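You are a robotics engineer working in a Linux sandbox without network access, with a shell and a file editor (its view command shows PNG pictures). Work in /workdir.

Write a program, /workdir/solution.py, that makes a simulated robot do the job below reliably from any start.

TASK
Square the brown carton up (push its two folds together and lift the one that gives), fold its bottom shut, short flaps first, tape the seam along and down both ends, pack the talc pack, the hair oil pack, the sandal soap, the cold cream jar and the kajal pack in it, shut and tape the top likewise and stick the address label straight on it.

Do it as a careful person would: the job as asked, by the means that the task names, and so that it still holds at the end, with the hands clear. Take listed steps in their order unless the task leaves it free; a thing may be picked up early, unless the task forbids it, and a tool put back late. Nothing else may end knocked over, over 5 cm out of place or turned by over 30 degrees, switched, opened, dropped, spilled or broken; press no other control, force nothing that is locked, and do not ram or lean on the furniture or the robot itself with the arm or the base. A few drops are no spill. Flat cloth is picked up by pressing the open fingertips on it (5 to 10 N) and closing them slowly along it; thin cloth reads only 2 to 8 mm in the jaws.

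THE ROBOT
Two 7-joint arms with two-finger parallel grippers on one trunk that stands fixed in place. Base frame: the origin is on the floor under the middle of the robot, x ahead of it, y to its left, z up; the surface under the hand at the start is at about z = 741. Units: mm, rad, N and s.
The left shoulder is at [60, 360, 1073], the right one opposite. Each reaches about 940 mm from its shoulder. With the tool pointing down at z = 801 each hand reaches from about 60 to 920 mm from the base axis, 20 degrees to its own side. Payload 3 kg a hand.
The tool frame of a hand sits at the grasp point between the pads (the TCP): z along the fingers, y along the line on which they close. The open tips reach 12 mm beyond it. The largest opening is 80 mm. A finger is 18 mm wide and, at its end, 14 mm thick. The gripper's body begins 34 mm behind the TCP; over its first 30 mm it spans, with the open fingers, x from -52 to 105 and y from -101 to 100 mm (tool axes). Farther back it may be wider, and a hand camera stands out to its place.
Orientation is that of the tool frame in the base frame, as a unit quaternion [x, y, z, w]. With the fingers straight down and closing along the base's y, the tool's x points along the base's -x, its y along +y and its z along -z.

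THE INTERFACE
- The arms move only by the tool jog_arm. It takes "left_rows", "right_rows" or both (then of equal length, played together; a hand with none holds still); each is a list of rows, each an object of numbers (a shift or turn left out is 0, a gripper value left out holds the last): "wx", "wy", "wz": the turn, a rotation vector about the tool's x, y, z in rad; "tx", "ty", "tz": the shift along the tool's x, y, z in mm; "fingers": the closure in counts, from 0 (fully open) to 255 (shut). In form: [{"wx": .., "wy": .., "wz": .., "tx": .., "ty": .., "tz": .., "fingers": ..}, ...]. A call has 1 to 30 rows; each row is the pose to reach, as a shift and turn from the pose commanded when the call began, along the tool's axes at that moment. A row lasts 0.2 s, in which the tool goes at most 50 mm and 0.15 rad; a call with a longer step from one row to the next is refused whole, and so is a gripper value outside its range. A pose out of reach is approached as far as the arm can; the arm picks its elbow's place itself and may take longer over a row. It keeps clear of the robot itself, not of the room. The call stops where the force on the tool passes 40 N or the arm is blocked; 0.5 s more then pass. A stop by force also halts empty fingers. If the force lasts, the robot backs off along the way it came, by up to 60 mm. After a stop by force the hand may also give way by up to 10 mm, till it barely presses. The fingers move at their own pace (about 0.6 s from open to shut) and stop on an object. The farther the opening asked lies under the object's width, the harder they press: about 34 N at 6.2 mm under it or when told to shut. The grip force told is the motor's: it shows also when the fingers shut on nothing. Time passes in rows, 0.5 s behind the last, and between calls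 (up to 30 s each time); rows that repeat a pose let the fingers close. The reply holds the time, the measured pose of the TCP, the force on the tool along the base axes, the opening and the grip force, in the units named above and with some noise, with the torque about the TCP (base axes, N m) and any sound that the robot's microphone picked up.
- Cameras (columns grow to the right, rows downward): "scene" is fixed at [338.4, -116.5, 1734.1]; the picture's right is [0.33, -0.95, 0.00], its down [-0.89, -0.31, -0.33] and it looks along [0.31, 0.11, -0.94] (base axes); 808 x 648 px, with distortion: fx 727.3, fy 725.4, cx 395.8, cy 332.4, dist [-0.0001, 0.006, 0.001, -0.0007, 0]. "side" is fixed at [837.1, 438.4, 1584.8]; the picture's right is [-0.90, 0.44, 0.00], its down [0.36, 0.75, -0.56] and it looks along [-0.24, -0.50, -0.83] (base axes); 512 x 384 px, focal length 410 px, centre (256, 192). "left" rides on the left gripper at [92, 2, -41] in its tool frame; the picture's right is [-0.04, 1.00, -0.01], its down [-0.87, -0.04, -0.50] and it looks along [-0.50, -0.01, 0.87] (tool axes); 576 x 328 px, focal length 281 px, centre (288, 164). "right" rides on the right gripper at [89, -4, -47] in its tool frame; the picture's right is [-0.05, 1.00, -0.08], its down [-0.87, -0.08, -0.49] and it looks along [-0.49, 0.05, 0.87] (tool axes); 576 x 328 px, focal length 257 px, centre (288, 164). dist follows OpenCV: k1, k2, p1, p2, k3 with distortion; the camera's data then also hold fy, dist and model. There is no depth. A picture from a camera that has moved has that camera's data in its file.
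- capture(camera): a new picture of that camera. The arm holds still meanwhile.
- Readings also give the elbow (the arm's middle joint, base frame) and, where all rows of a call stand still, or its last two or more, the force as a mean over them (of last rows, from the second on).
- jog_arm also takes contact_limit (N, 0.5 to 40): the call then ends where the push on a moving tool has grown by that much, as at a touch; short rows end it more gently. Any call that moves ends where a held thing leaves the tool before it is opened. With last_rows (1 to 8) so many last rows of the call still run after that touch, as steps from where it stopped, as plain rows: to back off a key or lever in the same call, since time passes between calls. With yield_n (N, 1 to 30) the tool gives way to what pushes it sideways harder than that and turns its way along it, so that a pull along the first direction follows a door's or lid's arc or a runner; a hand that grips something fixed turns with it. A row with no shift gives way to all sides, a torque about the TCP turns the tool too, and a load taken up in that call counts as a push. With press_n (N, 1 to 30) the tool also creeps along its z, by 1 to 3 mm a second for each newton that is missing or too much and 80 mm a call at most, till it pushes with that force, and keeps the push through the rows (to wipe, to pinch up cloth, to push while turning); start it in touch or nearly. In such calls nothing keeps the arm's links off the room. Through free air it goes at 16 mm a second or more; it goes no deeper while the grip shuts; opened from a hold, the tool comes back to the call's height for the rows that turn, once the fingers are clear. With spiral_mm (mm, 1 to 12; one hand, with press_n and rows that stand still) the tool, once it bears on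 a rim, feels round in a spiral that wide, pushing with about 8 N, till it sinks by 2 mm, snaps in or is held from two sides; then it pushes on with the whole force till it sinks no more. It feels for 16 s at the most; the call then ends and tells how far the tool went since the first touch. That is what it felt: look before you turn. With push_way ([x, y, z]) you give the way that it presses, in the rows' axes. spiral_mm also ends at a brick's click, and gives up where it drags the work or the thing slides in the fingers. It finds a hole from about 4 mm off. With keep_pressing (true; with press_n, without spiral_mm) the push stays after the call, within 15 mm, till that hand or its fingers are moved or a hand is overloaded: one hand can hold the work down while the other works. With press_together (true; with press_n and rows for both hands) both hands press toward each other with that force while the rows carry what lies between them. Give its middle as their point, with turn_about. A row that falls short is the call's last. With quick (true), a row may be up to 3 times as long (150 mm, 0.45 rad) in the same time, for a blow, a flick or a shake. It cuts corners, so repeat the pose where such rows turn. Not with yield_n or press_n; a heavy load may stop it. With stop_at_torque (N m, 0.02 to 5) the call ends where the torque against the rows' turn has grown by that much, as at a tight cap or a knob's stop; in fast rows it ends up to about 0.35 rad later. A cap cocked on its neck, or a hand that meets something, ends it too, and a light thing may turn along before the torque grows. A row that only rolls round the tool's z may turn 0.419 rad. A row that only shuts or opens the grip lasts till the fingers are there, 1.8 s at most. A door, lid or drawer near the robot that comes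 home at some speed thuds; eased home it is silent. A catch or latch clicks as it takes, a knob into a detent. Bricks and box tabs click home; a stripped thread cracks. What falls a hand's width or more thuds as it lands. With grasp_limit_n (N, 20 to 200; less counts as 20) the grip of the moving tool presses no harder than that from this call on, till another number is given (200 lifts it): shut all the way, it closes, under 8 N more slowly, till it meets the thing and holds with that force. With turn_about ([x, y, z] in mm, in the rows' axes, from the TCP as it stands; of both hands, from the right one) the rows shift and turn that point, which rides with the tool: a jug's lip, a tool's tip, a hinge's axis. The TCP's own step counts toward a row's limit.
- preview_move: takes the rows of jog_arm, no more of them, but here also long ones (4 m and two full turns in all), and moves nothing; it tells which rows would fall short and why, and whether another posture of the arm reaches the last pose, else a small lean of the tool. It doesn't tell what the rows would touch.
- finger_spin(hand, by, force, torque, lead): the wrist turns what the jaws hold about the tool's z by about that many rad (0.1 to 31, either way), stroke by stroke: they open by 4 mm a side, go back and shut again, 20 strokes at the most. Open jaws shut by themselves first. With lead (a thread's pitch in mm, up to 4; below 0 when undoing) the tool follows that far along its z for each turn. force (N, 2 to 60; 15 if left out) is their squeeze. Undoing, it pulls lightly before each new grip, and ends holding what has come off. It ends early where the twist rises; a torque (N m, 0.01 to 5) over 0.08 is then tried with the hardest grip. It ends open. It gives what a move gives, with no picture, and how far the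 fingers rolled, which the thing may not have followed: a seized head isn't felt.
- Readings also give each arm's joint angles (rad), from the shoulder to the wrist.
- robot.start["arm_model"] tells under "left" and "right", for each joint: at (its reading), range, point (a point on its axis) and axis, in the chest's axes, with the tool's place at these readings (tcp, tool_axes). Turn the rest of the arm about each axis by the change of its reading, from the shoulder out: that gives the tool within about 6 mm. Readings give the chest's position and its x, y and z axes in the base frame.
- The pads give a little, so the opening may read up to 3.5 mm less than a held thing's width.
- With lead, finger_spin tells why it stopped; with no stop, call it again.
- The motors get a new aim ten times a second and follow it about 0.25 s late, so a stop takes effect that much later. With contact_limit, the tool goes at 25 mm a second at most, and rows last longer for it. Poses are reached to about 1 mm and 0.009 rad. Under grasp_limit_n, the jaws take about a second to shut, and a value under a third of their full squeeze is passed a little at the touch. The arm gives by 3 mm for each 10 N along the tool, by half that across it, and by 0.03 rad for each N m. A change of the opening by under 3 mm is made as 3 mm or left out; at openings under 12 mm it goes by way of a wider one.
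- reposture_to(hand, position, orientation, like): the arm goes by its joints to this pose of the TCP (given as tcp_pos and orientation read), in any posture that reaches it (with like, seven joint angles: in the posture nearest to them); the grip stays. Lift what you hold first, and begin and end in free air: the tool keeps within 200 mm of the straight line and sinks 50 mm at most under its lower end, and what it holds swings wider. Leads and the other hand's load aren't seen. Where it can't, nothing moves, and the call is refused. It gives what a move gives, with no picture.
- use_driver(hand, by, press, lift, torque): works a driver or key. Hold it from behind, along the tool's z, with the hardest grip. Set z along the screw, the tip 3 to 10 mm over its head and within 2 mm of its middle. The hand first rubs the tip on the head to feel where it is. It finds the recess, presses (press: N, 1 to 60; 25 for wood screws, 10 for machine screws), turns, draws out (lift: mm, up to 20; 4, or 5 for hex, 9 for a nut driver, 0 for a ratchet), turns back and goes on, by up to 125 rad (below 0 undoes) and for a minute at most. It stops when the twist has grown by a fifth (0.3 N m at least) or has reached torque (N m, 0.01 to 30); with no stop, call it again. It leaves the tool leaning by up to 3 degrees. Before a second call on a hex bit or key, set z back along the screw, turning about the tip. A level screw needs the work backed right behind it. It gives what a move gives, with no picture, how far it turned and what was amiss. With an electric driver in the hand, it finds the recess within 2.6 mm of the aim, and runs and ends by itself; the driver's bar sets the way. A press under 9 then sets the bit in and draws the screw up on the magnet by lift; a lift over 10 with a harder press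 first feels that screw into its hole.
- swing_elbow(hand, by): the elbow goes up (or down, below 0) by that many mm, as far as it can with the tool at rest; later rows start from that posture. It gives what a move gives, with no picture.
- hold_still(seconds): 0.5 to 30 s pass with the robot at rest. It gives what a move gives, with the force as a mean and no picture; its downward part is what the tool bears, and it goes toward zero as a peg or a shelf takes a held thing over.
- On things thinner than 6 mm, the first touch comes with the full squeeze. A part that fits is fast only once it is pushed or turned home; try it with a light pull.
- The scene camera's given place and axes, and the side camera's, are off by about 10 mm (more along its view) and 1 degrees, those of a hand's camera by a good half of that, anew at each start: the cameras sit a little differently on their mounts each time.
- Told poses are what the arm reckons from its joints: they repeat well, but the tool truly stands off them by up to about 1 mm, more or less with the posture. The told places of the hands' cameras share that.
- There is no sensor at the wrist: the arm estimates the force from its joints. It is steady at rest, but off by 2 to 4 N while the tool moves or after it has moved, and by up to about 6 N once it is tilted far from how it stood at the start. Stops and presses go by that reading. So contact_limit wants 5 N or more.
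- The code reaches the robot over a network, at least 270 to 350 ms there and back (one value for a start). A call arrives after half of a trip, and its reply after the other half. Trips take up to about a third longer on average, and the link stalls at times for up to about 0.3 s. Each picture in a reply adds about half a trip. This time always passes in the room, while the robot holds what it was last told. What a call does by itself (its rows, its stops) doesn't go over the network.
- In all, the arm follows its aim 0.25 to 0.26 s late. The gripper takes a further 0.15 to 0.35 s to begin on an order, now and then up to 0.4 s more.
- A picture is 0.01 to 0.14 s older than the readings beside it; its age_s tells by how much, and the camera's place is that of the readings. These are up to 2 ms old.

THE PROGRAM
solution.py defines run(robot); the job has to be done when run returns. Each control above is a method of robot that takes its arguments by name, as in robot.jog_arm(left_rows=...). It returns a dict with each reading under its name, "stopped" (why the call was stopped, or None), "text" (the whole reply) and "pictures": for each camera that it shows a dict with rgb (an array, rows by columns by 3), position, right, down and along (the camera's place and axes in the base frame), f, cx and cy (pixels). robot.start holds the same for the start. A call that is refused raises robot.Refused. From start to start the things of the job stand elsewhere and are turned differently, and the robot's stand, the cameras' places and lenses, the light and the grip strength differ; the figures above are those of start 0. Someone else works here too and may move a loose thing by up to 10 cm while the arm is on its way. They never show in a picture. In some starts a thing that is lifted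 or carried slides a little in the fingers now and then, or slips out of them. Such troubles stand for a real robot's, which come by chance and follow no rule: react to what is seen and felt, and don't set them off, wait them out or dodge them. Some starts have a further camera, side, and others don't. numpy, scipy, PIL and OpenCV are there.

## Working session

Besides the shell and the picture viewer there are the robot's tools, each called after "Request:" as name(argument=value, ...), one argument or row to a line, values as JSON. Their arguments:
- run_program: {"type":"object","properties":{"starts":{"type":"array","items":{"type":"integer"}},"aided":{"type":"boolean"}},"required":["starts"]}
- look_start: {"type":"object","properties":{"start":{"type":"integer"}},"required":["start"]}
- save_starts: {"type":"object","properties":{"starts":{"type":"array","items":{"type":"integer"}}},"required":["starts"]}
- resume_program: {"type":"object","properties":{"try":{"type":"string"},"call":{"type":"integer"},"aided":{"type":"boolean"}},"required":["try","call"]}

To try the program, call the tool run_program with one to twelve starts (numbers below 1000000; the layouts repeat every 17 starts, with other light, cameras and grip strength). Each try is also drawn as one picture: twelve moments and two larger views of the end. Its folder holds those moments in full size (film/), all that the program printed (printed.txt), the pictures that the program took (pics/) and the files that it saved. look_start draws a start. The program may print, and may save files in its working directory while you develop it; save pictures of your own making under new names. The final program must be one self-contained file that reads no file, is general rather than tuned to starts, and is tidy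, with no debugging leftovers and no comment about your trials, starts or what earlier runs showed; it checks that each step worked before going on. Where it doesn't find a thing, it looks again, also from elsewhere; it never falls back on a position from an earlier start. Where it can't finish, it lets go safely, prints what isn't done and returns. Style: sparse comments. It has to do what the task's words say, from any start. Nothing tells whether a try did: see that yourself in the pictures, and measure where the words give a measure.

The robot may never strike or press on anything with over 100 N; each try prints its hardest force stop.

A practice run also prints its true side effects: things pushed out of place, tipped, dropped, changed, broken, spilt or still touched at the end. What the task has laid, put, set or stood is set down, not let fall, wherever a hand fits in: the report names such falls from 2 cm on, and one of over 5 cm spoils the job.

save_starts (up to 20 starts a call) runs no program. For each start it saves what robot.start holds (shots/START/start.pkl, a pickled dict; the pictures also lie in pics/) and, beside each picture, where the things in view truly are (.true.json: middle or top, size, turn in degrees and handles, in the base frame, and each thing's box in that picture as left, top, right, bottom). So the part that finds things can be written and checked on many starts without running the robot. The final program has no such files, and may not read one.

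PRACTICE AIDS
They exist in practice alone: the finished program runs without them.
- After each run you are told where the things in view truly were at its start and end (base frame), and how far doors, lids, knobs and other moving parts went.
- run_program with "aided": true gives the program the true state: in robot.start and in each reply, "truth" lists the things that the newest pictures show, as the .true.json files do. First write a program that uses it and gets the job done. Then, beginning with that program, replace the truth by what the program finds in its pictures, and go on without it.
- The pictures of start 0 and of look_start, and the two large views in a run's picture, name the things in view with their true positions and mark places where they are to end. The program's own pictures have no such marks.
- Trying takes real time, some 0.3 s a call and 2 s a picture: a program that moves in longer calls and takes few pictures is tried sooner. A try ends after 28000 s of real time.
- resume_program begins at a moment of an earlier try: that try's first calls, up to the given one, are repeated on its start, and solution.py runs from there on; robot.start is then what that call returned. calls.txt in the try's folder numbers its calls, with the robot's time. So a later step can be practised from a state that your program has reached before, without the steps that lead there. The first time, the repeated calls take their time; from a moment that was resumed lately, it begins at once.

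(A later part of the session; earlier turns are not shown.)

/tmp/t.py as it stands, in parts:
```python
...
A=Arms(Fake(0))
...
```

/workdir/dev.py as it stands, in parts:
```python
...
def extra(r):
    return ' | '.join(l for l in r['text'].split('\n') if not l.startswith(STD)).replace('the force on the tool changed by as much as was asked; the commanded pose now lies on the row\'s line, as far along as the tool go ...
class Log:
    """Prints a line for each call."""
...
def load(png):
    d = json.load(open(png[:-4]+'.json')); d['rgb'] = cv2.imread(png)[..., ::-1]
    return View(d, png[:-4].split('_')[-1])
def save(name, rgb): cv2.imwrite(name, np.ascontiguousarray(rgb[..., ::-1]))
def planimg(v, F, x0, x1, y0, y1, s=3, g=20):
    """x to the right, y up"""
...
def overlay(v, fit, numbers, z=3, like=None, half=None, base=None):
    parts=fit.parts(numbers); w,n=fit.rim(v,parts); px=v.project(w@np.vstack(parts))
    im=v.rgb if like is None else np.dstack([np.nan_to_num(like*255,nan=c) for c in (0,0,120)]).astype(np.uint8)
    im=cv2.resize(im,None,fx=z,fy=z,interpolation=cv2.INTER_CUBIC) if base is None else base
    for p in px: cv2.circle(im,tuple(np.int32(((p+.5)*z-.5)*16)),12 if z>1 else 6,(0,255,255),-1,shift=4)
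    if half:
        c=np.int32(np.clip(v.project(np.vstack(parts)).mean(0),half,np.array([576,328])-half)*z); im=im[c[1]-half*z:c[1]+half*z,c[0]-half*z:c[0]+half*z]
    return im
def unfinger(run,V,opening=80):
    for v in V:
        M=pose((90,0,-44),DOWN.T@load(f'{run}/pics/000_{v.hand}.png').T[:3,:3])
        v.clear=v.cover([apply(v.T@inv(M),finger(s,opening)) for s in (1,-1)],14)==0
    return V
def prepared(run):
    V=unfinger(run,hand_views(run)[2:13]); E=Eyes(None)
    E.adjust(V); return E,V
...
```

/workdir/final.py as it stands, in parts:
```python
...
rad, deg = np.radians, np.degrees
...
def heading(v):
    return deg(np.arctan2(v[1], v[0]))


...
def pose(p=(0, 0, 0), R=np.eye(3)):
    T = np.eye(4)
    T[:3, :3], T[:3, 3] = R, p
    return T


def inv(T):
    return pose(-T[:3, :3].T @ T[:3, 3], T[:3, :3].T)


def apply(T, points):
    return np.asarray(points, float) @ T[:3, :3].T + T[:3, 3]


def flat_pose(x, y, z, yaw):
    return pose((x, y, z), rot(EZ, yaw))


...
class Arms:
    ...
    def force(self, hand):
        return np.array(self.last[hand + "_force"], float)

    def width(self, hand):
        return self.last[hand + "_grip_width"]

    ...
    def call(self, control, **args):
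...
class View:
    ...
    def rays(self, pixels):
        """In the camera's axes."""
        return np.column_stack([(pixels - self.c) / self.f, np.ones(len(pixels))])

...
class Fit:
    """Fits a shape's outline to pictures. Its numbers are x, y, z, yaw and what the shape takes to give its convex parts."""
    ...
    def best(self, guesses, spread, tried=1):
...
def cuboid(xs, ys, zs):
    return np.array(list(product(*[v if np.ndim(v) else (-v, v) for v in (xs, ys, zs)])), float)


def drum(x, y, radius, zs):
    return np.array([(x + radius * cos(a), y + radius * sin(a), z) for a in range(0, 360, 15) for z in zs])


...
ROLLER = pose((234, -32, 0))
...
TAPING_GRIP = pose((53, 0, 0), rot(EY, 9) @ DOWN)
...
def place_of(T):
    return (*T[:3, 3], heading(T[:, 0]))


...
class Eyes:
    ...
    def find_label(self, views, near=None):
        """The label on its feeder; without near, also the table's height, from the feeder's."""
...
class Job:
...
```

```bash
cd /workdir && sed -n '1,61p;207,249p' dev.py | cut -c1-240; cat > solution.py <<'EOF'
import numpy as np
def run(robot):
    s=robot.start
    print(s['text'][:330].replace('\n',' | '))
    for k in ('left_tcp_pos','right_tcp_pos','right_force','right_grip_width'): print(k,s.get(k))
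    r=robot.capture(camera='scene'); robot.capture(camera='left')
    for t in r['truth']:
        if 'gun' in str(t): print(str(t)[:300])
EOF
```

```text
import glob, time, pickle, os, json
for _f in sorted(glob.glob('/workdir/src/*.py')):
    exec(compile(open(_f).read(), _f, 'exec'))
np.set_printoptions(precision=1, suppress=True, linewidth=200)
STD = ('stops so far','taken','time_s','left_','right_','chest','left joints','right joints')
def extra(r):
    return ' | '.join(l for l in r['text'].split('\n') if not l.startswith(STD)).replace('the force on the tool changed by as much as was asked; the commanded pose now lies on the row\'s line, as far along as the tool got','touch')
class Log:
    """Prints a line for each call."""
    def __init__(s, robot, quiet=False):
        s.r = robot; s.start = robot.start;
        if 'arm_model' not in s.start: s.start = {**s.start, 'arm_model': pickle.load(open('/workdir/shots/0/start.pkl','rb'))['arm_model']}
        if 'left_tcp_pos' not in s.start: s.start = {**s.start, **robot.hold_still(seconds=0.5)}
        s.Refused = robot.Refused; s.n = 0; s.T = {}; s.quiet = quiet; s.trace=None; s.frame=np.eye(4)
        s.note(robot.start)
    def note(s, r):
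        s.seen = [t['name'] for t in r.get('truth') or []]
        for t in r.get('truth') or []: s.T[t['name']] = t
    def __getattr__(s, name):
        f = getattr(s.r, name)
        def g(**k):
            r = f(**k); s.n += 1; s.note(r); s.held(r); s.wallgap(name,k,r)
            hs = [h for h in HANDS if h+'_rows' in k or k.get('hand') == h] or ([] if name == 'capture' else HANDS)
            if s.trace and name!='capture' and s.trace[0]<=s.n<=s.trace[1]: s.line(r)
            if s.quiet==2 or s.quiet and extra(r) in ('','heard: rip'): return r
            if name == 'preview_move': print(f'  [{s.n}] preview', r['text']); return r
            print(f"  [{s.n}] {r.get('time_s')} {name} {k.get('camera','')}", *[f"{h[0].upper()} {np.array(r[h+'_tcp_pos'])} F{np.array(r[h+'_force'])} w{r[h+'_grip_width']}" for h in hs], 'STOP' if r['stopped'] else '', extra(r), flush=Tru
            return r
        return g
    def held(s, r):
        A=s.__dict__.get('A'); H=s.__dict__.setdefault('H',{})
        for h in HANDS:
            if A is None or h+'_tcp_pos' not in r: continue
            T=inv(pose(r[h+'_tcp_pos'],Rotation.from_quat(r[h+'_orientation']).as_matrix()))
            c={n:apply(T,[s.T[n]['centre']]+list(s.T[n].get('handles') or [])).ravel() for n in s.seen if n in GOODS or 'gun' in n}
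            if h not in A.taken or not c: H[h]=c; continue
            n=min(c,key=lambda n:np.linalg.norm(c[n][-3:]))
            if n in H[h] and np.abs(c[n]-H[h][n]).max()>2.2: print(f'   [{s.n}] slid {n}',c[n]-H[h][n],r[h+'_grip_force']); H[h]=c
    def wallgap(s, name, k, r):
        A=s.__dict__.get('A'); E=s.__dict__.get('E')
        if A is None or E.rim is None or not ('right_rows' in k or k.get('hand')=='right'): return
        q0,q1=A.joints('right'),np.array(r['right_joint angles']); y=0
        for u in np.linspace(0,1,9) if name=='reposture_to' else [1]:
            T,P,_=A.chain['right'].forward(q0+u*(q1-q0)); y=min(y,apply(T,HAND)[:,1].min(),P[:,1].min()-70)
        if y<E.rim[:,0,1].min()-55: print(f'   [{s.n}] near wall {name} {y-E.rim[:,0,1].min():.0f}')
    def line(s, r):
        B,a,fl=true_box(s); Fi=inv(s.frame); f=lambda v:' '.join(f'{x:.1f}' for x in v)
        o=[f'[{s.n}]']+[f"{h[0].upper()} {f(apply(Fi,r[h+'_tcp_pos']))} F {f(Fi[:3,:3]@r[h+'_force'])} |" for h in HANDS]+[f'a={a:.0f}']
        if B is not None: B=Fi@B; o+=[f(B[:3,3]),f'yaw{heading(B[:3,0]):.0f} xz{deg(np.arcsin(B[2,0])):.0f} zz{deg(np.arcsin(np.clip(B[2,2],-1,1))):.0f}']
        if s.__dict__.get('q'): o+=[' '.join(f'{x:.1f}' for x in r[s.q+'_joint angles'])]
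        print(*o,' '.join(f'{k}{v}' for k,v in sorted(fl.items()) if abs(v)>1 and not (k[1]=='b' and v>87)),'STOP' if r['stopped'] else '',*re.findall(r"heard: (.*)", r["text"]),flush=True)
    def wall(s):
        for n in s.seen:
            if n.endswith('wall'): return 180-s.T[n]['now'] if 'back' in n else s.T[n]['now']
    def carton(s, *more):
        o = []
        for n in s.seen:
            t = s.T[n]
            if 'now' in t: o.append(f"{''.join(w[0] for w in n.split()[2:])}={t['now']:.0f}")
            elif n in ('brown carton',) or 'tape' in n or n in more: o.append(f"[{n} {t.get('centre', t.get('top'))} yaw {t.get('yaw')} tilt {t.get('tilt')} {t.get('handles','')}]")
        print('   truth:', *o)
def debug_run(robot, state=None, first=None, last=99, prep=None, retry=True):
    """state: pickle saved after a step of an earlier try (resume at that call)."""
    robot=Log(robot,1); J=Job(robot); robot.E=E=J.eyes; robot.A=A=J.arms; acc=E.accept
    def err(a,b,p=360): o=inv(b)@a; return f'e({o[0,3]:.1f} {o[1,3]:.1f} {wrap(heading(o[:,0]),p):.1f})'
    def accept(w,fits,least):
        n,q=max(fits,key=lambda f:f[1]); T=flat_pose(*n[:4]); o=''; S={k:robot.T[k] for k in robot.seen}
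        try:
            if w=='carton':
                B,a,fl=true_box(robot); o=err(T,flat_pose(*B[:3,3],heading(B[:,0])-90),180)+f' a{a:.0f} '+' '.join(f'{k}{v}' for k,v in sorted(fl.items()) if abs(v)>1 and not (k[1]=='b' and v>87))
            elif w=='flat carton': t=S['brown carton']; o=err(T,flat_pose(*t['centre'],t['yaw']+90)@pose((0,-75,0)))+f" dz{n[2]-t['foot_top_z'][0]:.1f}"
            elif w=='tape gun': t=S['red tape gun']; o=err(T,flat_pose(*t['handles'][0],t['yaw']))
            elif 'label' in w: t=robot.T['address label']; o=err(T,flat_pose(*t['centre'],t['yaw']+90))
            else: t=robot.T[w]; o=err(T,flat_pose(*t['centre'],t['yaw']),180 if w!=JAR else .01)
        except Exception: pass
        print(f'   [{robot.n}] see {w}',*[f'{v:.0f}' for v in n[[0,1,3]]],n[4:].round().astype(int),f'q{100*q:.0f}',o,flush=True)
        return acc(w,fits,least)
    E.accept=accept
    keys=dict(eyes='colours offset tone rim top goods fixed table',carton='K top flaps',gun='G home',arms='high',self='label bench')
    part=lambda p:J if p=='self' else getattr(J,p); k0=0
    if state:
        k0,robot.n,D=pickle.load(open(state,'rb'))
        for (p,a),v in D.items():
            if a=='goods': E.goods.update({n:Block(*b) for n,b in v.items()})
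            elif a=='fixed': E.fixed.update({n:[Block(*b) for b in l] for n,l in v.items()})
            else: setattr(part(p),a,v)
    if prep: prep(J,robot)
    t0=time.time()
    def saved(k,step,what):
        def go():
            print(f'== {k} {what} [{robot.n}] {A.last["time_s"]:.0f}s real {time.time()-t0:.0f}',flush=True)
            try: step()
            except Exception as e:
                import traceback
                print('   !!',*[f'{os.path.basename(f.filename)[2:-3]}:{f.lineno}' for f in traceback.extract_tb(e.__traceback__)[1:]]); raise
            D={(p,a):getattr(part(p),a) for p,l in keys.items() for a in l.split()}
            D['eyes','goods']={n:(b.T,b.size) for n,b in E.goods.items()}; D['eyes','fixed']={n:[(b.T,b.size) for b in l] for n,l in E.fixed.items()}
            pickle.dump((k+1,robot.n,D),open(f'state{k+1:02}.pkl','wb'))
        return go
    steps=[(w,saved(k,s,w)) for k,(w,s) in enumerate(J.steps())][k0 if first is None else first:last+1]
    if retry: J.steps=lambda:steps; J.run()
    else:
        for w,s in steps: s()
    print('END',A.last['time_s'],round(time.time()-t0))
```

Request:
resume_program(
  try="104_start414",
  call=206,
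  aided=true,
)

```text
start 414: the program ran to its end; ended at 492 s after 2 calls; force stops 0; side effects: parcel back bottom is still touched; parcel front bottom is still touched; picture: runs/105_start414/film.png
truly, at the start (base frame, mm): brown carton middle [712.0, -253.0, 750.0], turned -102.0 degrees; talc pack middle [635.0, -51.0, 763.0], turned 162.0 degrees; brown carton inside top [671.0, -244.0, 826.0], turned -102.0 degrees; hair oil pack middle [575.0, 127.0, 766.0], turned 88.0 degrees; sandal soap middle [745.0, 47.0, 761.0], turned -21.0 degrees; cold cream jar middle [652.0, 172.0, 766.0], turned -170.0 degrees; kajal pack middle [853.0, -47.0, 758.0], turned 43.0 degrees; address label middle [857.0, 103.0, 823.0], turned -79.0 degrees; brown carton back bottom flap middle [597.0, -382.0, 759.0], turned to 0.0 degrees (shut 90.0, open 0.0); brown carton right bottom flap middle [594.0, -417.0, 752.0], turned to -0.0 degrees (shut 90.0, open 0.0); brown carton front bottom flap middle [628.0, -235.0, 750.0], turned to 0.0 degrees (shut 90.0, open 0.0); brown carton left bottom flap middle [639.0, -202.0, 756.0], turned to 0.0 degrees (shut 90.0, open 0.0); brown carton back wall middle [682.0, -400.0, 759.0], turned to 178.0 degrees (shut 90.0, open 0.0); brown carton right wall middle [675.0, -434.0, 752.0], turned to 2.0 degrees (shut 90.0, open 0.0); label feeder middle [883.0, 108.0, 785.0], turned -79.0 degrees; brown carton left wall middle [719.0, -218.0, 756.0], turned to 2.0 degrees (shut 90.0, open 0.0)
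truly, at the end (base frame, mm): brown carton middle [597.0, -341.0, 872.0], turned -39.0 degrees; talc pack middle [600.0, 260.0, 763.0], turned -155.0 degrees; brown carton inside top [646.0, -282.0, 914.0], turned -39.0 degrees; hair oil pack middle [575.0, 127.0, 766.0], turned 88.0 degrees; sandal soap middle [745.0, 47.0, 761.0], turned -21.0 degrees; cold cream jar middle [652.0, 172.0, 766.0], turned -170.0 degrees; kajal pack middle [640.0, 0.0, 758.0], turned 0.0 degrees; address label middle [857.0, 103.0, 823.0], turned -79.0 degrees; brown carton left bottom flap middle [588.0, -235.0, 916.0], turned to 89.7 degrees (shut 90.0, open 0.0); brown carton front bottom flap middle [621.0, -312.0, 920.0], turned to 89.7 degrees (shut 90.0, open 0.0); brown carton back bottom flap middle [670.0, -252.0, 920.0], turned to 89.6 degrees (shut 90.0, open 0.0); brown carton left wall middle [559.0, -211.0, 872.0], turned to 89.9 degrees (shut 90.0, open 0.0); brown carton back wall middle [694.0, -222.0, 872.0], turned to 90.1 degrees (shut 90.0, open 0.0); brown carton right bottom flap middle [703.0, -328.0, 916.0], turned to 89.7 degrees (shut 90.0, open 0.0); brown carton left top flap middle [559.0, -211.0, 789.0], turned to 0.0 degrees (shut 90.0, open 0.0); brown carton front top flap middle [598.0, -341.0, 785.0], turned to 0.7 degrees (shut 90.0, open 0.0)
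truly, parts that move: brown carton back bottom flap turns from 90 (shut) to 0 (open) degrees: 0 at the start, 0 to 90.3 on the way, 89.6 at the end; brown carton right bottom flap turns from 90 (shut) to 0 (open) degrees: -0 at the start, -0 to 103.2 on the way, 89.7 at the end; brown carton front bottom flap turns from 90 (shut) to 0 (open) degrees: 0 at the start, 0 to 90.3 on the way, 89.7 at the end; brown carton left bottom flap turns from 90 (shut) to 0 (open) degrees: 0 at the start, 0 to 100.4 on the way, 89.7 at the end; brown carton back wall turns from 90 (shut) to 0 (open) degrees: 178 at the start, 47.8 to 178 on the way, 90.1 at the end; brown carton right wall turns from 90 (shut) to 0 (open) degrees: 2 at the start, 2 to 132.2 on the way, 89.6 at the end; brown carton left wall turns from 90 (shut) to 0 (open) degrees: 2 at the start, 2 to 101.9 on the way, 89.9 at the end; brown carton left top flap turns from 90 (shut) to 0 (open) degrees: 0 at the start, 0 to 0 on the way, 0 at the end
time_s: 490.9 | left_tcp_pos: [596.9, -242.9, 937.4] | left_orientation: [0.31, 0.877, -0.123, 0.346] | left_force: [-2.0, -0.5, 2.8] | left_ft_torque: [0.27, 0.03, 0.16] | left_grip_width: 79.6 | left_grip_force: 0.1 | left_joint angles: [0.833, 0.752, -0.051, 1.573, -0.653, 0.087, 0.759] | left_elbow: [248.9, 158.1, 1246.8] | right_tcp_pos: [78
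left_tcp_pos [596.9, -242.9, 937.4]
right_tcp_pos [783.0, -391.2, 1109.0]
right_force [0.6, 2.7, 0.4]
right_grip_width 0.0
```

```bash
cd /workdir && ls runs/105_start414/film runs/105_start414/pics | tr '\n' ' ' | cut -c1-400; cat > solution.py <<'EOF'
import sys; sys.path.insert(0,'/workdir')
from dev import *
def run(robot):
    robot=Log(robot,0); J=Job(robot); A=J.arms; robot.A=A; robot.E=J.eyes; A.high=748+315
    print(extra(robot.start),A.force('right'),A.width('right'),robot.start['right_grip_force'])
    A.call('capture',camera='scene'); A.call('capture',camera='right'); A.call('capture',camera='left')
    t=robot.T.get('red tape gun'); print(t and (t['centre'],t['handles'],apply(inv(A.cmd['right']),[t['centre']]+t['handles'])))
    K=flat_pose(645.5,-281.5,922,51); G=inv(K)@A.cmd['right']@inv(TAPING_GRIP)@ROLLER; print(G[:3,3],deg(np.arctan2(-G[2,0],-G[1,0])))
EOF
```

```text
runs/105_start414/film: 00_0s.png 01_26s.png 02_55s.png 03_83s.png 04_110s.png 05_140s.png 06_167s.png 07_206s.png 08_262s.png 09_331s.png 10_418s.png 11_492s.png  runs/105_start414/pics: 249_scene.json 249_scene.png 250_left.json 250_left.png 
```

Request:
resume_program(
  try="104_start414",
  call=205,
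  aided=true,
)

```text
start 414: the program ran to its end; ended at 486 s after 3 calls; force stops 0; side effects: parcel back bottom is still touched; parcel front bottom is still touched; parcel gun is still touched; picture: runs/106_start414/film.png
truly, at the start (base frame, mm): brown carton middle [712.0, -253.0, 750.0], turned -102.0 degrees; talc pack middle [635.0, -51.0, 763.0], turned 162.0 degrees; brown carton inside top [671.0, -244.0, 826.0], turned -102.0 degrees; hair oil pack middle [575.0, 127.0, 766.0], turned 88.0 degrees; sandal soap middle [745.0, 47.0, 761.0], turned -21.0 degrees; cold cream jar middle [652.0, 172.0, 766.0], turned -170.0 degrees; kajal pack middle [853.0, -47.0, 758.0], turned 43.0 degrees; address label middle [857.0, 103.0, 823.0], turned -79.0 degrees; brown carton back bottom flap middle [597.0, -382.0, 759.0], turned to 0.0 degrees (shut 90.0, open 0.0); brown carton right bottom flap middle [594.0, -417.0, 752.0], turned to -0.0 degrees (shut 90.0, open 0.0); brown carton front bottom flap middle [628.0, -235.0, 750.0], turned to 0.0 degrees (shut 90.0, open 0.0); brown carton left bottom flap middle [639.0, -202.0, 756.0], turned to 0.0 degrees (shut 90.0, open 0.0); brown carton back wall middle [682.0, -400.0, 759.0], turned to 178.0 degrees (shut 90.0, open 0.0); brown carton right wall middle [675.0, -434.0, 752.0], turned to 2.0 degrees (shut 90.0, open 0.0); label feeder middle [883.0, 108.0, 785.0], turned -79.0 degrees; brown carton left wall middle [719.0, -218.0, 756.0], turned to 2.0 degrees (shut 90.0, open 0.0)
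truly, at the end (base frame, mm): brown carton middle [597.0, -341.0, 872.0], turned -39.0 degrees; talc pack middle [600.0, 260.0, 763.0], turned -155.0 degrees; brown carton inside top [646.0, -281.0, 914.0], turned -39.0 degrees; hair oil pack middle [575.0, 127.0, 766.0], turned 88.0 degrees; sandal soap middle [745.0, 47.0, 761.0], turned -21.0 degrees; cold cream jar middle [652.0, 172.0, 766.0], turned -170.0 degrees; kajal pack middle [640.0, 0.0, 758.0], turned 0.0 degrees; address label middle [857.0, 103.0, 823.0], turned -79.0 degrees; brown carton left bottom flap middle [588.0, -235.0, 916.0], turned to 90.0 degrees (shut 90.0, open 0.0); red tape gun middle [856.0, -451.0, 957.0], turned 141.0 degrees; brown carton front bottom flap middle [621.0, -311.0, 920.0], turned to 90.3 degrees (shut 90.0, open 0.0); brown carton back bottom flap middle [670.0, -251.0, 920.0], turned to 90.3 degrees (shut 90.0, open 0.0); brown carton left wall middle [559.0, -211.0, 872.0], turned to 89.9 degrees (shut 90.0, open 0.0); brown carton back wall middle [694.0, -221.0, 872.0], turned to 90.1 degrees (shut 90.0, open 0.0); brown carton right bottom flap middle [703.0, -327.0, 916.0], turned to 90.0 degrees (shut 90.0, open 0.0); brown carton left top flap middle [559.0, -211.0, 789.0], turned to 0.0 degrees (shut 90.0, open 0.0)
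truly, parts that move: brown carton back bottom flap turns from 90 (shut) to 0 (open) degrees: 0 at the start, 0 to 90.3 on the way, 90.3 at the end; brown carton right bottom flap turns from 90 (shut) to 0 (open) degrees: -0 at the start, -0 to 103.2 on the way, 90 at the end; brown carton front bottom flap turns from 90 (shut) to 0 (open) degrees: 0 at the start, 0 to 90.3 on the way, 90.3 at the end; brown carton left bottom flap turns from 90 (shut) to 0 (open) degrees: 0 at the start, 0 to 100.4 on the way, 90 at the end; brown carton back wall turns from 90 (shut) to 0 (open) degrees: 178 at the start, 47.8 to 178 on the way, 90.1 at the end; brown carton right wall turns from 90 (shut) to 0 (open) degrees: 2 at the start, 2 to 132.2 on the way, 89.6 at the end; brown carton left wall turns from 90 (shut) to 0 (open) degrees: 2 at the start, 2 to 101.9 on the way, 89.9 at the end; brown carton left top flap turns from 90 (shut) to 0 (open) degrees: 0 at the start, 0 to 0 on the way, 0 at the end
 [ 1.   2.4 -3.8] 22.0 34.2
  [1] None capture scene  
  [2] None capture right  
  [3] None capture left  
([856.0, -451.0, 958.0], [[908.0, -492.0, 1026.0]], array([[-39.3,  17. ,  -7.3],
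       [ 52.7,  -0.5,   8. ]]))
[   1.4 -126.8   -5.1] 144.85801203369854
```

```bash
cd /workdir
python3 - <<'EOF'
from PIL import Image
import glob
fs=sorted(glob.glob('runs/104_start414/pics/*_right.png')); print([f[-13:-10] for f in fs][-26:])
fs=['runs/104_start414/pics/257_right.png','runs/104_start414/pics/276_right.png','runs/104_start414/pics/289_right.png','runs/104_start407/pics/607_right.png']
out=Image.new('RGB',(1152,656))
for i,f in enumerate(fs): out.paste(Image.open(f),(576*(i%2),328*(i//2)))
out.save('v/a.png')
EOF
sed -n '/^COLOURS/,$p' src/c_cam.py | grep -v '^$' | sed '/^def calibrate/,/^class Fit/{/^class Fit/!d}'
```

```text
['146', '165', '200', '214', '216', '257', '276', '278', '281', '285', '287', '289', '292', '311', '313', '316', '320', '322', '324', '327', '346', '348', '351', '354', '357', '359']
COLOURS = {TALC: 0.35 + 0.26j, OIL: -0.36 - 0.26j, SOAP: 0.14 - 0.82j, JAR: -0.4 + 0.66j, "card": 0.17 - 0.21j, "red": 0.85 + 0.14j}
def colour_of(log):
    return log[..., 0] - log[..., 1] + 1j * (log[..., 2] - log[..., 1])
class View:
    def __init__(self, picture, hand):
        self.hand, self.rgb = hand, np.ascontiguousarray(picture["rgb"], np.uint8)
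        axes = np.column_stack([picture["right"], picture["down"], picture["along"]])
        self.T = pose(picture["position"], Rotation.from_matrix(axes).as_matrix())
        self.f, self.c = picture["f"], np.array([picture["cx"], picture["cy"]]) - 0.5
        self.log = np.log(cv2.GaussianBlur(self.rgb.astype(np.float32), (0, 0), 0.9) + 3)
        self.clear, self.colours = np.ones(self.rgb.shape[:2], bool), COLOURS
    def project(self, points):
        q = apply(inv(self.T), points)
        return np.clip(q[..., :2] / np.maximum(q[..., 2:], 1.0) * self.f + self.c, -2e4, 2e4)
    def rays(self, pixels):
        """In the camera's axes."""
        return np.column_stack([(pixels - self.c) / self.f, np.ones(len(pixels))])
    def cover(self, parts, grown=0):
        mask = np.zeros(self.clear.shape, np.uint8)
        for part in parts:
            cv2.fillConvexPoly(mask, cv2.convexHull(np.int32(16 * self.project(part))), 1, shift=4)
        return cv2.dilate(mask, np.ones((2 * grown + 1,) * 2)) if grown else mask
    def likeness(self, kind, ignored=()):
        """For each pixel, from 0 to 1, how much it looks like that; nan where it can't tell."""
        colour, light = colour_of(self.log), self.log.max(-1)
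        if kind in COLOURS:
            q = colour / self.colours[kind]
            like = np.minimum(1.2 * q.real - 1.3 * np.maximum(abs(q.imag) - 0.15, 0), 3 * (light + 2))
            if kind == TALC:
                like = np.minimum(like, 4.3 - 2 * q.real)
        elif kind == "table":
            like = np.minimum((0.17 - abs(colour)) / 0.12, (light + 0.9) / 0.4)
        elif kind == "label":
            like = np.exp(self.log.min(-1)) / 1.7
        else:
            around = np.minimum(cv2.morphologyEx(light, cv2.MORPH_CLOSE, np.ones((81, 81))), 0.15)
            like = np.minimum((around - self.log[..., 0] - 0.1) / 0.7, (0.7 - abs(colour)) / 0.15)
            like = cv2.morphologyEx(like, cv2.MORPH_CLOSE, np.ones((5, 5)))
        like = np.clip(like, 0, 1 + (kind == KAJAL)).astype(np.float32)
        like[~self.clear | (self.cover(ignored, 2) > 0)] = np.nan
        return like
def sample(image, pixels):
    return cv2.remap(image, pixels.astype(np.float32), None, cv2.INTER_LINEAR, borderValue=(np.nan,) * 4)
def meet(A, d, B, e):
    """For rays of two cameras: where they pass each other, by what angle they miss, and the sine between them."""
    d, e = (np.einsum("...ij,...j->...i", T[..., :3, :3], v) for T, v in ((A, d), (B, e)))
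    base, across = B[..., :3, 3] - A[..., :3, 3], np.cross(d, e)
    sine = np.linalg.norm(across, axis=-1) + 1e-9
    a, b, miss = (np.sum(v * across, -1) / sine ** 2 for v in (np.cross(base, e), np.cross(base, d), base * sine[:, None]))
    return A[..., :3, 3] + a[:, None] * d, miss / (np.hypot(a, b) + 1e-9), sine
class Fit:
    """Fits a shape's outline to pictures. Its numbers are x, y, z, yaw and what the shape takes to give its convex parts."""
    def __init__(self, views, kind, shape, ignored=()):
        self.shape, self.choosy = shape, 0.7 * (kind == KAJAL)
        self.seen = [(view, view.likeness(kind, ignored)) for view in views]
        self.gains = [np.nan_to_num(np.minimum(like, 1) - (0.4 if kind in GOODS else 0.5)) for _, like in self.seen]
    def parts(self, numbers):
        T = flat_pose(*numbers[:4])
        return [apply(T, part) for part in self.shape(*numbers[4:])]
    def plan(self, points, unseen=0.0):
        likes = np.array([sample(like, view.project(points)) for view, like in self.seen]) - unseen
        return np.nansum(likes, 0) / (np.isfinite(likes).sum(0) + 0.5) + unseen
    def matches(self, numbers):
        parts = self.parts(numbers)
        return np.array([gain[view.cover(parts).view(bool)].sum() for (view, _), gain in zip(self.seen, self.gains)])
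    def covered(self, numbers):
        """Glare hides a thing's colour from some pictures, so those that speak against it count less."""
        matches = self.matches(numbers)
        return np.maximum(matches, 0.2 * matches).sum()
    def telling(self, numbers):
        """The pictures with the least glare on the thing, unless most speak against it."""
        matches, parts = self.matches(numbers), self.parts(numbers)
        shares = matches / [np.isfinite(like[view.cover(parts) > 0]).sum() + 200 for view, like in self.seen]
        doubted = 2 * np.sum(matches > 0) < np.sum(matches != 0)
        return [pair for pair, share in zip(self.seen, shares) if doubted or share > self.choosy * shares.max()] or self.seen
    def climb(self, guess, spread, scales=(0.6, 0.3, 0.12)):
        def score(x):
            return self.covered(guess + x * spread) - 5 * len(self.seen) * (x[2] ** 2 + np.sum(x[4:] ** 2))
        x = np.zeros(len(guess))
        best = score(x)
        for scale in scales:
            for _ in range(4):
                before = best
                for k, sign in product(np.flatnonzero(spread), (1, -1)):
                    step = sign * scale * np.eye(len(x))[k]
                    while (trial := score(x + step)) > best + 0.5:
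                        x, best = x + step, trial
                if best == before:
                    break
        return guess + x * spread
    def rim(self, view, parts):
        """Points on the outline, as weights of the parts' corners, and the way out at each."""
        corners = np.eye(sum(map(len, parts)))
        weights, normals, first = [], [], 0
        for part in parts:
            pixels = view.project(part)
            hull = cv2.convexHull(pixels.astype(np.float32), returnPoints=False)[:, 0]
            for a, b in zip(hull, np.roll(hull, -1)):
                dx, dy = pixels[b] - pixels[a] + 1e-9
                n = int(np.clip(np.hypot(dx, dy) / 3, 1, 40))
                t = (np.arange(n)[:, None] + 0.5) / n
                weights.append((1 - t) * corners[first + a] + t * corners[first + b])
                normals += [unit((dy, -dx))] * n
            first += len(part)
        weights, normals = np.vstack(weights), np.array(normals)
        beyond = view.project(weights @ np.vstack(parts))[:, None] + normals[:, None] * np.array([[2.5], [5]])
        free = sample(view.cover(parts).astype(np.float32), beyond).max(1) < 0.3
        return weights[free], normals[free]
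    def edges(self, view, like, parts, reach):
        weights, normals = self.rim(view, parts)
        if not len(weights):
            return view, weights, normals, np.zeros(0), np.zeros(0)
        pixels, steps = view.project(weights @ np.vstack(parts)), np.arange(-reach - 1.5, reach + 1.6, 0.5)
        profile = sample(like, pixels[:, None] + normals[:, None] * steps[:, None])
        shown = np.isfinite(profile).all(1)
        fall, steps = profile[shown, :-6] - profile[shown, 6:], steps[3:-3]
        peak = steps[(fall * (1 - 0.3 * (steps / reach) ** 2)).argmax(1)]
        crest = np.maximum(fall, 1e-6) ** 4 * (abs(steps - peak[:, None]) < 2.1)
        at = np.sum(pixels * normals, 1)[shown] + crest @ steps / crest.sum(1)
        return view, weights[shown], normals[shown], at, np.clip(fall.max(1) / 0.25 - 0.4, 0, 1)
    def refine(self, numbers, guess, spread):
        """The numbers that put the outline on the pictures' edges, and the share of it that lies on one."""
        free = np.flatnonzero(spread)
        numbers, seen = numbers.copy(), self.telling(numbers)
        def misses(numbers):
            corners = np.vstack(self.parts(numbers))
            return np.concatenate([np.sum(view.project(w @ corners) * n, 1) - at for view, w, n, at, _ in found])
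        for reach in (7, 5, 3, 3):
            found = [self.edges(view, like, self.parts(numbers), reach) for view, like in seen]
            strength = np.concatenate([f[-1] for f in found])
            for _ in range(4):
                miss = misses(numbers)
                J = np.column_stack([misses(numbers + 0.1 * np.eye(len(numbers))[k]) - miss for k in free]) * spread[free] / 0.1
                weight = strength / (3 + len(miss) / 50) / (1 + (3 * miss / reach) ** 2)
                pull = J.T @ (weight * miss) + (numbers - guess)[free] / spread[free]
                numbers[free] -= spread[free] * np.linalg.solve(J.T * weight @ J + np.eye(len(free)), pull)
        return numbers, strength @ (abs(misses(numbers)) < 1.7) / max(len(strength), 25)
    def best(self, guesses, spread, tried=1):
        spread, fits = np.array(spread, float), []
        for guess in sorted(np.array(guesses, float), key=self.covered)[-tried:]:
            rough = self.climb(guess, spread)
            guess[[0, 1, 3]] = rough[[0, 1, 3]]
            fits.append(self.refine(rough, guess, spread))
        return max(fits, key=lambda fit: fit[1])
```

View /workdir/v/a.png

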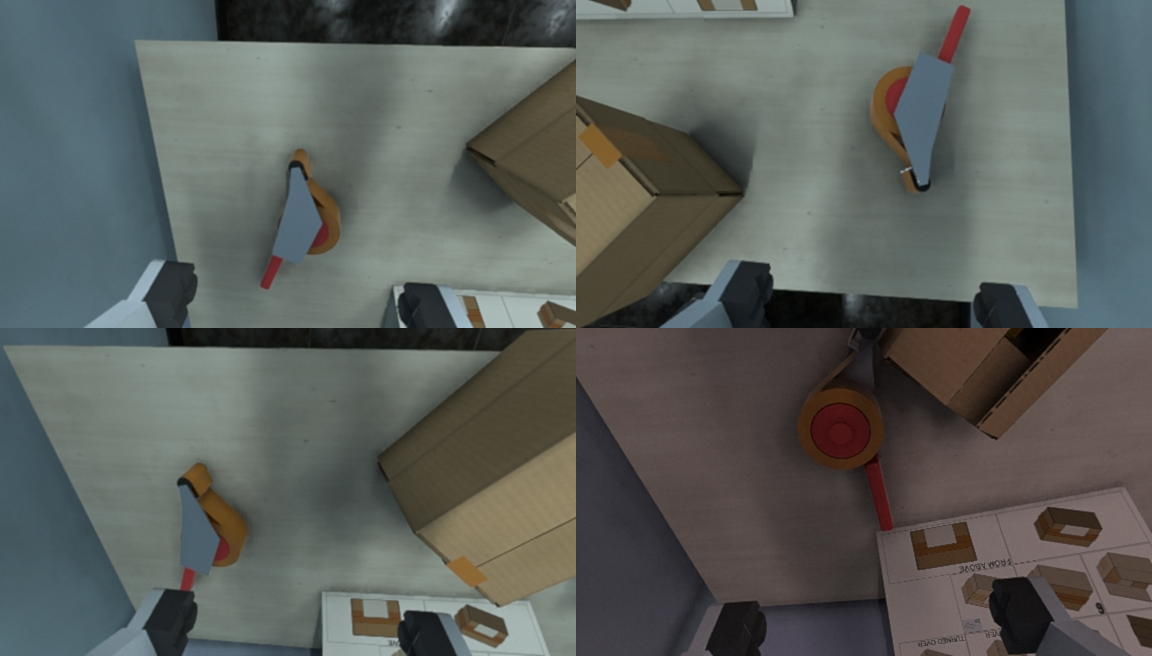

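```bash
cd /workdir && sed -n '66,74p;189,204p' dev.py | cut -c1-260; cat src/e_carton.py | sed -n '1,62p'
```

```text
def planimg(v, F, x0, x1, y0, y1, s=3, g=20):
    """x to the right, y up"""
    im = cv2.remap(v.rgb, v.project(apply(F,np.stack(np.meshgrid(np.arange(x0, x1, 1/s), np.arange(y1, y0, -1/s),0),-1)[:,:,0])).astype(np.float32),None,cv2.INTER_CUBIC)
    for x in range(int(np.ceil(x0/g))*g, int(x1), g):
        cv2.putText(im, str(x), (int((x-x0)*s)-8, 10), 0, 0.33, (255,255,0), 1)
        for y in range(int(np.ceil(y0/g))*g, int(y1), g):
            cv2.circle(im, (int((x-x0)*s), int((y1-y)*s)), 1, (0,255,255), -1)
    for y in range(int(np.ceil(y0/g))*g, int(y1), g): cv2.putText(im, str(y), (0, int((y1-y)*s)+4), 0, 0.33, (255,255,0), 1)
    return im
def overlay(v, fit, numbers, z=3, like=None, half=None, base=None):
    parts=fit.parts(numbers); w,n=fit.rim(v,parts); px=v.project(w@np.vstack(parts))
    im=v.rgb if like is None else np.dstack([np.nan_to_num(like*255,nan=c) for c in (0,0,120)]).astype(np.uint8)
    im=cv2.resize(im,None,fx=z,fy=z,interpolation=cv2.INTER_CUBIC) if base is None else base
    for p in px: cv2.circle(im,tuple(np.int32(((p+.5)*z-.5)*16)),12 if z>1 else 6,(0,255,255),-1,shift=4)
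    if half:
        c=np.int32(np.clip(v.project(np.vstack(parts)).mean(0),half,np.array([576,328])-half)*z); im=im[c[1]-half*z:c[1]+half*z,c[0]-half*z:c[0]+half*z]
    return im
def unfinger(run,V,opening=80):
    for v in V:
        M=pose((90,0,-44),DOWN.T@load(f'{run}/pics/000_{v.hand}.png').T[:3,:3])
        v.clear=v.cover([apply(v.T@inv(M),finger(s,opening)) for s in (1,-1)],14)==0
    return V
def prepared(run):
    V=unfinger(run,hand_views(run)[2:13]); E=Eyes(None)
    E.adjust(V); return E,V


# ---------------------------------------------------------------- the carton
# A carton's frame lies on the table under its middle, y along its length. Lying, its opening faces along x.

END, SIDE, FLAP = 114.0, 79.0, 76.0
UPRIGHT, INVERTED = 100.0, 174.0
ACROSS = flat_pose(0, 0, 0, -90)


def fences(K, half, z, tilt, roll=0.0, x=0.0):
    """Both hands with their open fingertips against two opposite walls; tilt is from level, for each or both."""
    return {h: K @ pose((x, 0, z), rot(EY, roll)) @ pose((0, s * half, 0), rot(EX, s * t) @ aim(-s * EY, EZ))
            @ pose((-7, 0, -12)) for (h, s), t in zip(SIDES, np.broadcast_to(tilt, 2))}


def flap_axes(outward, angle):
    """Along a flap from its crease, and out of its outer face; 0 is upright, 90 shut."""
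    return EZ * cos(angle) - outward * sin(angle), outward * cos(angle) + EZ * sin(angle)


def tip_reach(R, normal):
    return 9 * abs(normal @ R[:, 0]) + 7 * abs(normal @ R[:, 1])


def carton_blocks(K):
    """What the carton takes up with its top flaps spread."""
    flaps = [Block(K @ flat_pose(0, 0, 0, yaw) @ pose((half, 0, UPRIGHT), rot(EY, 38)), (14, 2 * width + 8, FLAP + 4))
             for yaw, half, width in ((0, SIDE, END), (90, END, SIDE), (180, SIDE, END), (270, END, SIDE))]
    return flaps + [Block(K, (2 * SIDE + 8, 2 * END + 8, UPRIGHT + 60))]


class Carton:
    def __init__(self, arms, eyes):
        self.arms, self.eyes = arms, eyes
        self.K, self.top, self.flaps = None, INVERTED, np.zeros(4)

    def drag(self, goal):
        arms = self.arms
        for attempt in range(7):
            F = self.K = self.eyes.flat(self.K)
            off = inv(goal) @ F
            if np.linalg.norm(off[:2, 3]) < 12 + 2 * attempt and abs(heading(off[:, 0])) < 4 + attempt:
                return
            hold = pose((-20, 0, 25), DOWN)
            arms.bring("right", [F @ hold, goal @ hold], 80)
            arms.go({"right": shifted(F @ hold, 12 * EZ)}, step=30)
            arms.move({"right": shifted(F @ hold, -10 * EZ)}, step=3, contact_limit=5)
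            arms.move({"right": [arms.cmd["right"]] * 7 + [goal @ inv(F) @ arms.cmd["right"]]}, step=8, turn=0.03, press_n=10)
            self.K = goal
        raise Failed("the flat carton doesn't slide to where both hands reach it")

    def views(self, hands, camera):
        """From the hands' own sides, with their cameras above or below."""
        likes = {hand: rot(EZ, 8) @ aim((0, -s, -1), camera) for hand, s in SIDES}
        return [self.eyes.look(hand, apply(self.K, (0, 0, 0.8 * self.top)), 190, likes[hand]) for hand in hands]

    def see_lying(self):
        self.K, (angle,) = self.eyes.carton(self.views(HANDS, EZ), self.K, lying_shape, [76], [12])
        return angle

    def see(self, hands=HANDS, camera=EZ):
```

```bash
cd /workdir && cat > exp/flipv.py <<'EOF'
import sys; sys.path.insert(0,'/workdir')
from dev import *
run='runs/104_start414'
E,V=prepared(run); E.find_label(V); print(E.table)
W=unfinger(run,[load(f'{run}/pics/{n}_right.png') for n in (257,276,289)])
for v in W: v.T=v.T@E.offset[v.hand]; v.log=v.log-E.tone[v.hand]
def at(v,px,z): d=v.T[:3,:3]@v.rays(np.array([px],float))[0]; return v.T[:3,3]+d*(E.table+z-v.T[2,3])/d[2]
a=at(W[1],(963.5-576,7),38); b=at(W[1],(947-576,55),38); print(a,b)
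yaw=heading(b-a); G=flat_pose(*a[:2],E.table,yaw)@pose((60,0,0)); print(place_of(G))
save('v/a.png',np.vstack([np.hstack([planimg(v,G@pose((0,0,z)),-80,260,-90,60,2) for v in W[:2]]) for z in (54,38)]))
EOF
python3 exp/flipv.py
```

```text
748.64101899507
[1002.  -739.   786.6] [ 920.6 -716.6  786.6]
(np.float64(944.2041751877638), np.float64(-723.0707804975337), np.float64(748.64101899507), np.float64(164.5825264120083))
```

View /workdir/v/a.png

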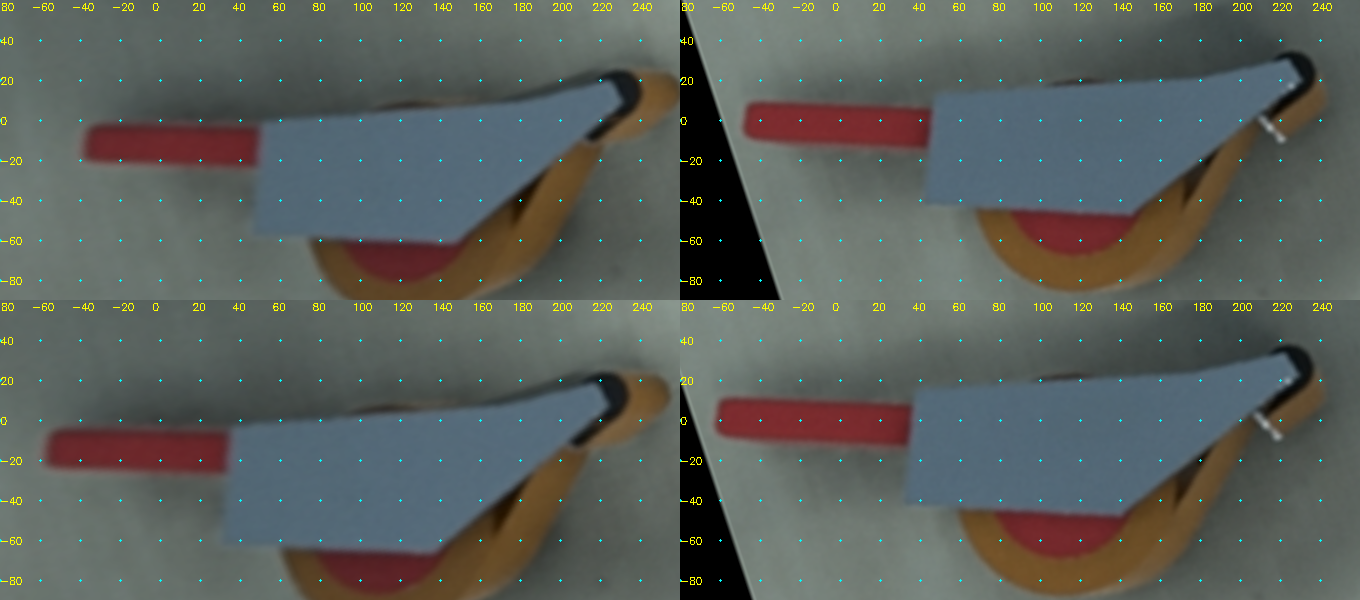

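```bash
cd /workdir && cat >> exp/flipv.py <<'EOF'
def shp(z0,z1,xe,zh,yc):
    seg=drum(130,-26,36,(zh,)); seg[:,1]=np.minimum(seg[:,1],yc); seg=seg[abs(seg[:,0]-130)<np.sqrt(36**2-(yc+26)**2)+1]
    return [np.vstack([cuboid((-60,),11,(z0-12.5,z0+12.5)),cuboid((xe,),11,(z1-12.5,z1+12.5))]),seg]
def views(ns):
    W=unfinger(run,[load(f'{run}/pics/{n}_right.png') for n in ns])
    for v in W: v.T=v.T@E.offset[v.hand]; v.log=v.log-E.tone[v.hand]
    return W
W=views((257,276,278,289,292)); fit=Fit(W,'red',shp)
n,q=fit.best([(*place_of(G@pose((-10,0,0))),25,25,50,50,-45)],(10,10,0,4,8,8,8,4,4)); print(n,q)
save('v/a.png',np.hstack([overlay(v,fit,n,2,half=70) for v in W]))
for k in (257,276,289,292,311,324,327,346,359):
    f=Fit(views([k]),'red',shp); print(k,*f.best([n],(10,10,0,4,0,0,0,0,0)),f.seen[0][0].T[:3,3])
EOF
python3 exp/flipv.py | tail -n +4
```

```text
[ 954.1 -726.3  748.6  162.5   17.5   22.1   47.9   57.   -39.1] 0.6455479
257 [ 955.  -707.3  748.6  163.8   17.5   22.1   47.9   57.   -39.1] 0.8 [ 562.1 -667.7 1154.3]
276 [ 953.6 -725.6  748.6  161.9   17.5   22.1   47.9   57.   -39.1] 0.86475945 [ 701.8 -617.3 1157.5]
289 [ 951.5 -735.2  748.6  160.5   17.5   22.1   47.9   57.   -39.1] 0.6388889 [ 529.1 -521.9 1111.4]
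292 [ 952.8 -733.7  748.6  160.6   17.5   22.1   47.9   57.   -39.1] 0.78709936 [ 562.5 -668.6 1153.7]
311 [ 950.5 -754.   748.6  158.7   17.5   22.1   47.9   57.   -39.1] 0.84705883 [ 702.2 -617.5 1157.3]
324 [1000.3 -784.1  748.6  157.7   17.5   22.1   47.9   57.   -39.1] 0.29461074 [ 528.9 -522.8 1112. ]
327 [ 950.1 -761.   748.6  157.3   17.5   22.1   47.9   57.   -39.1] 0.7519956 [ 561.7 -668.5 1153.1]
346 [1134.1 -726.3  748.6  162.5   17.5   22.1   47.9   57.   -39.1] 0.0 [ 701.8 -618.3 1157.3]
359 [ 924.8 -725.   748.6  159.9   17.5   22.1   47.9   57.   -39.1] 0.26782575 [ 529.1 -522.5 1112. ]
```

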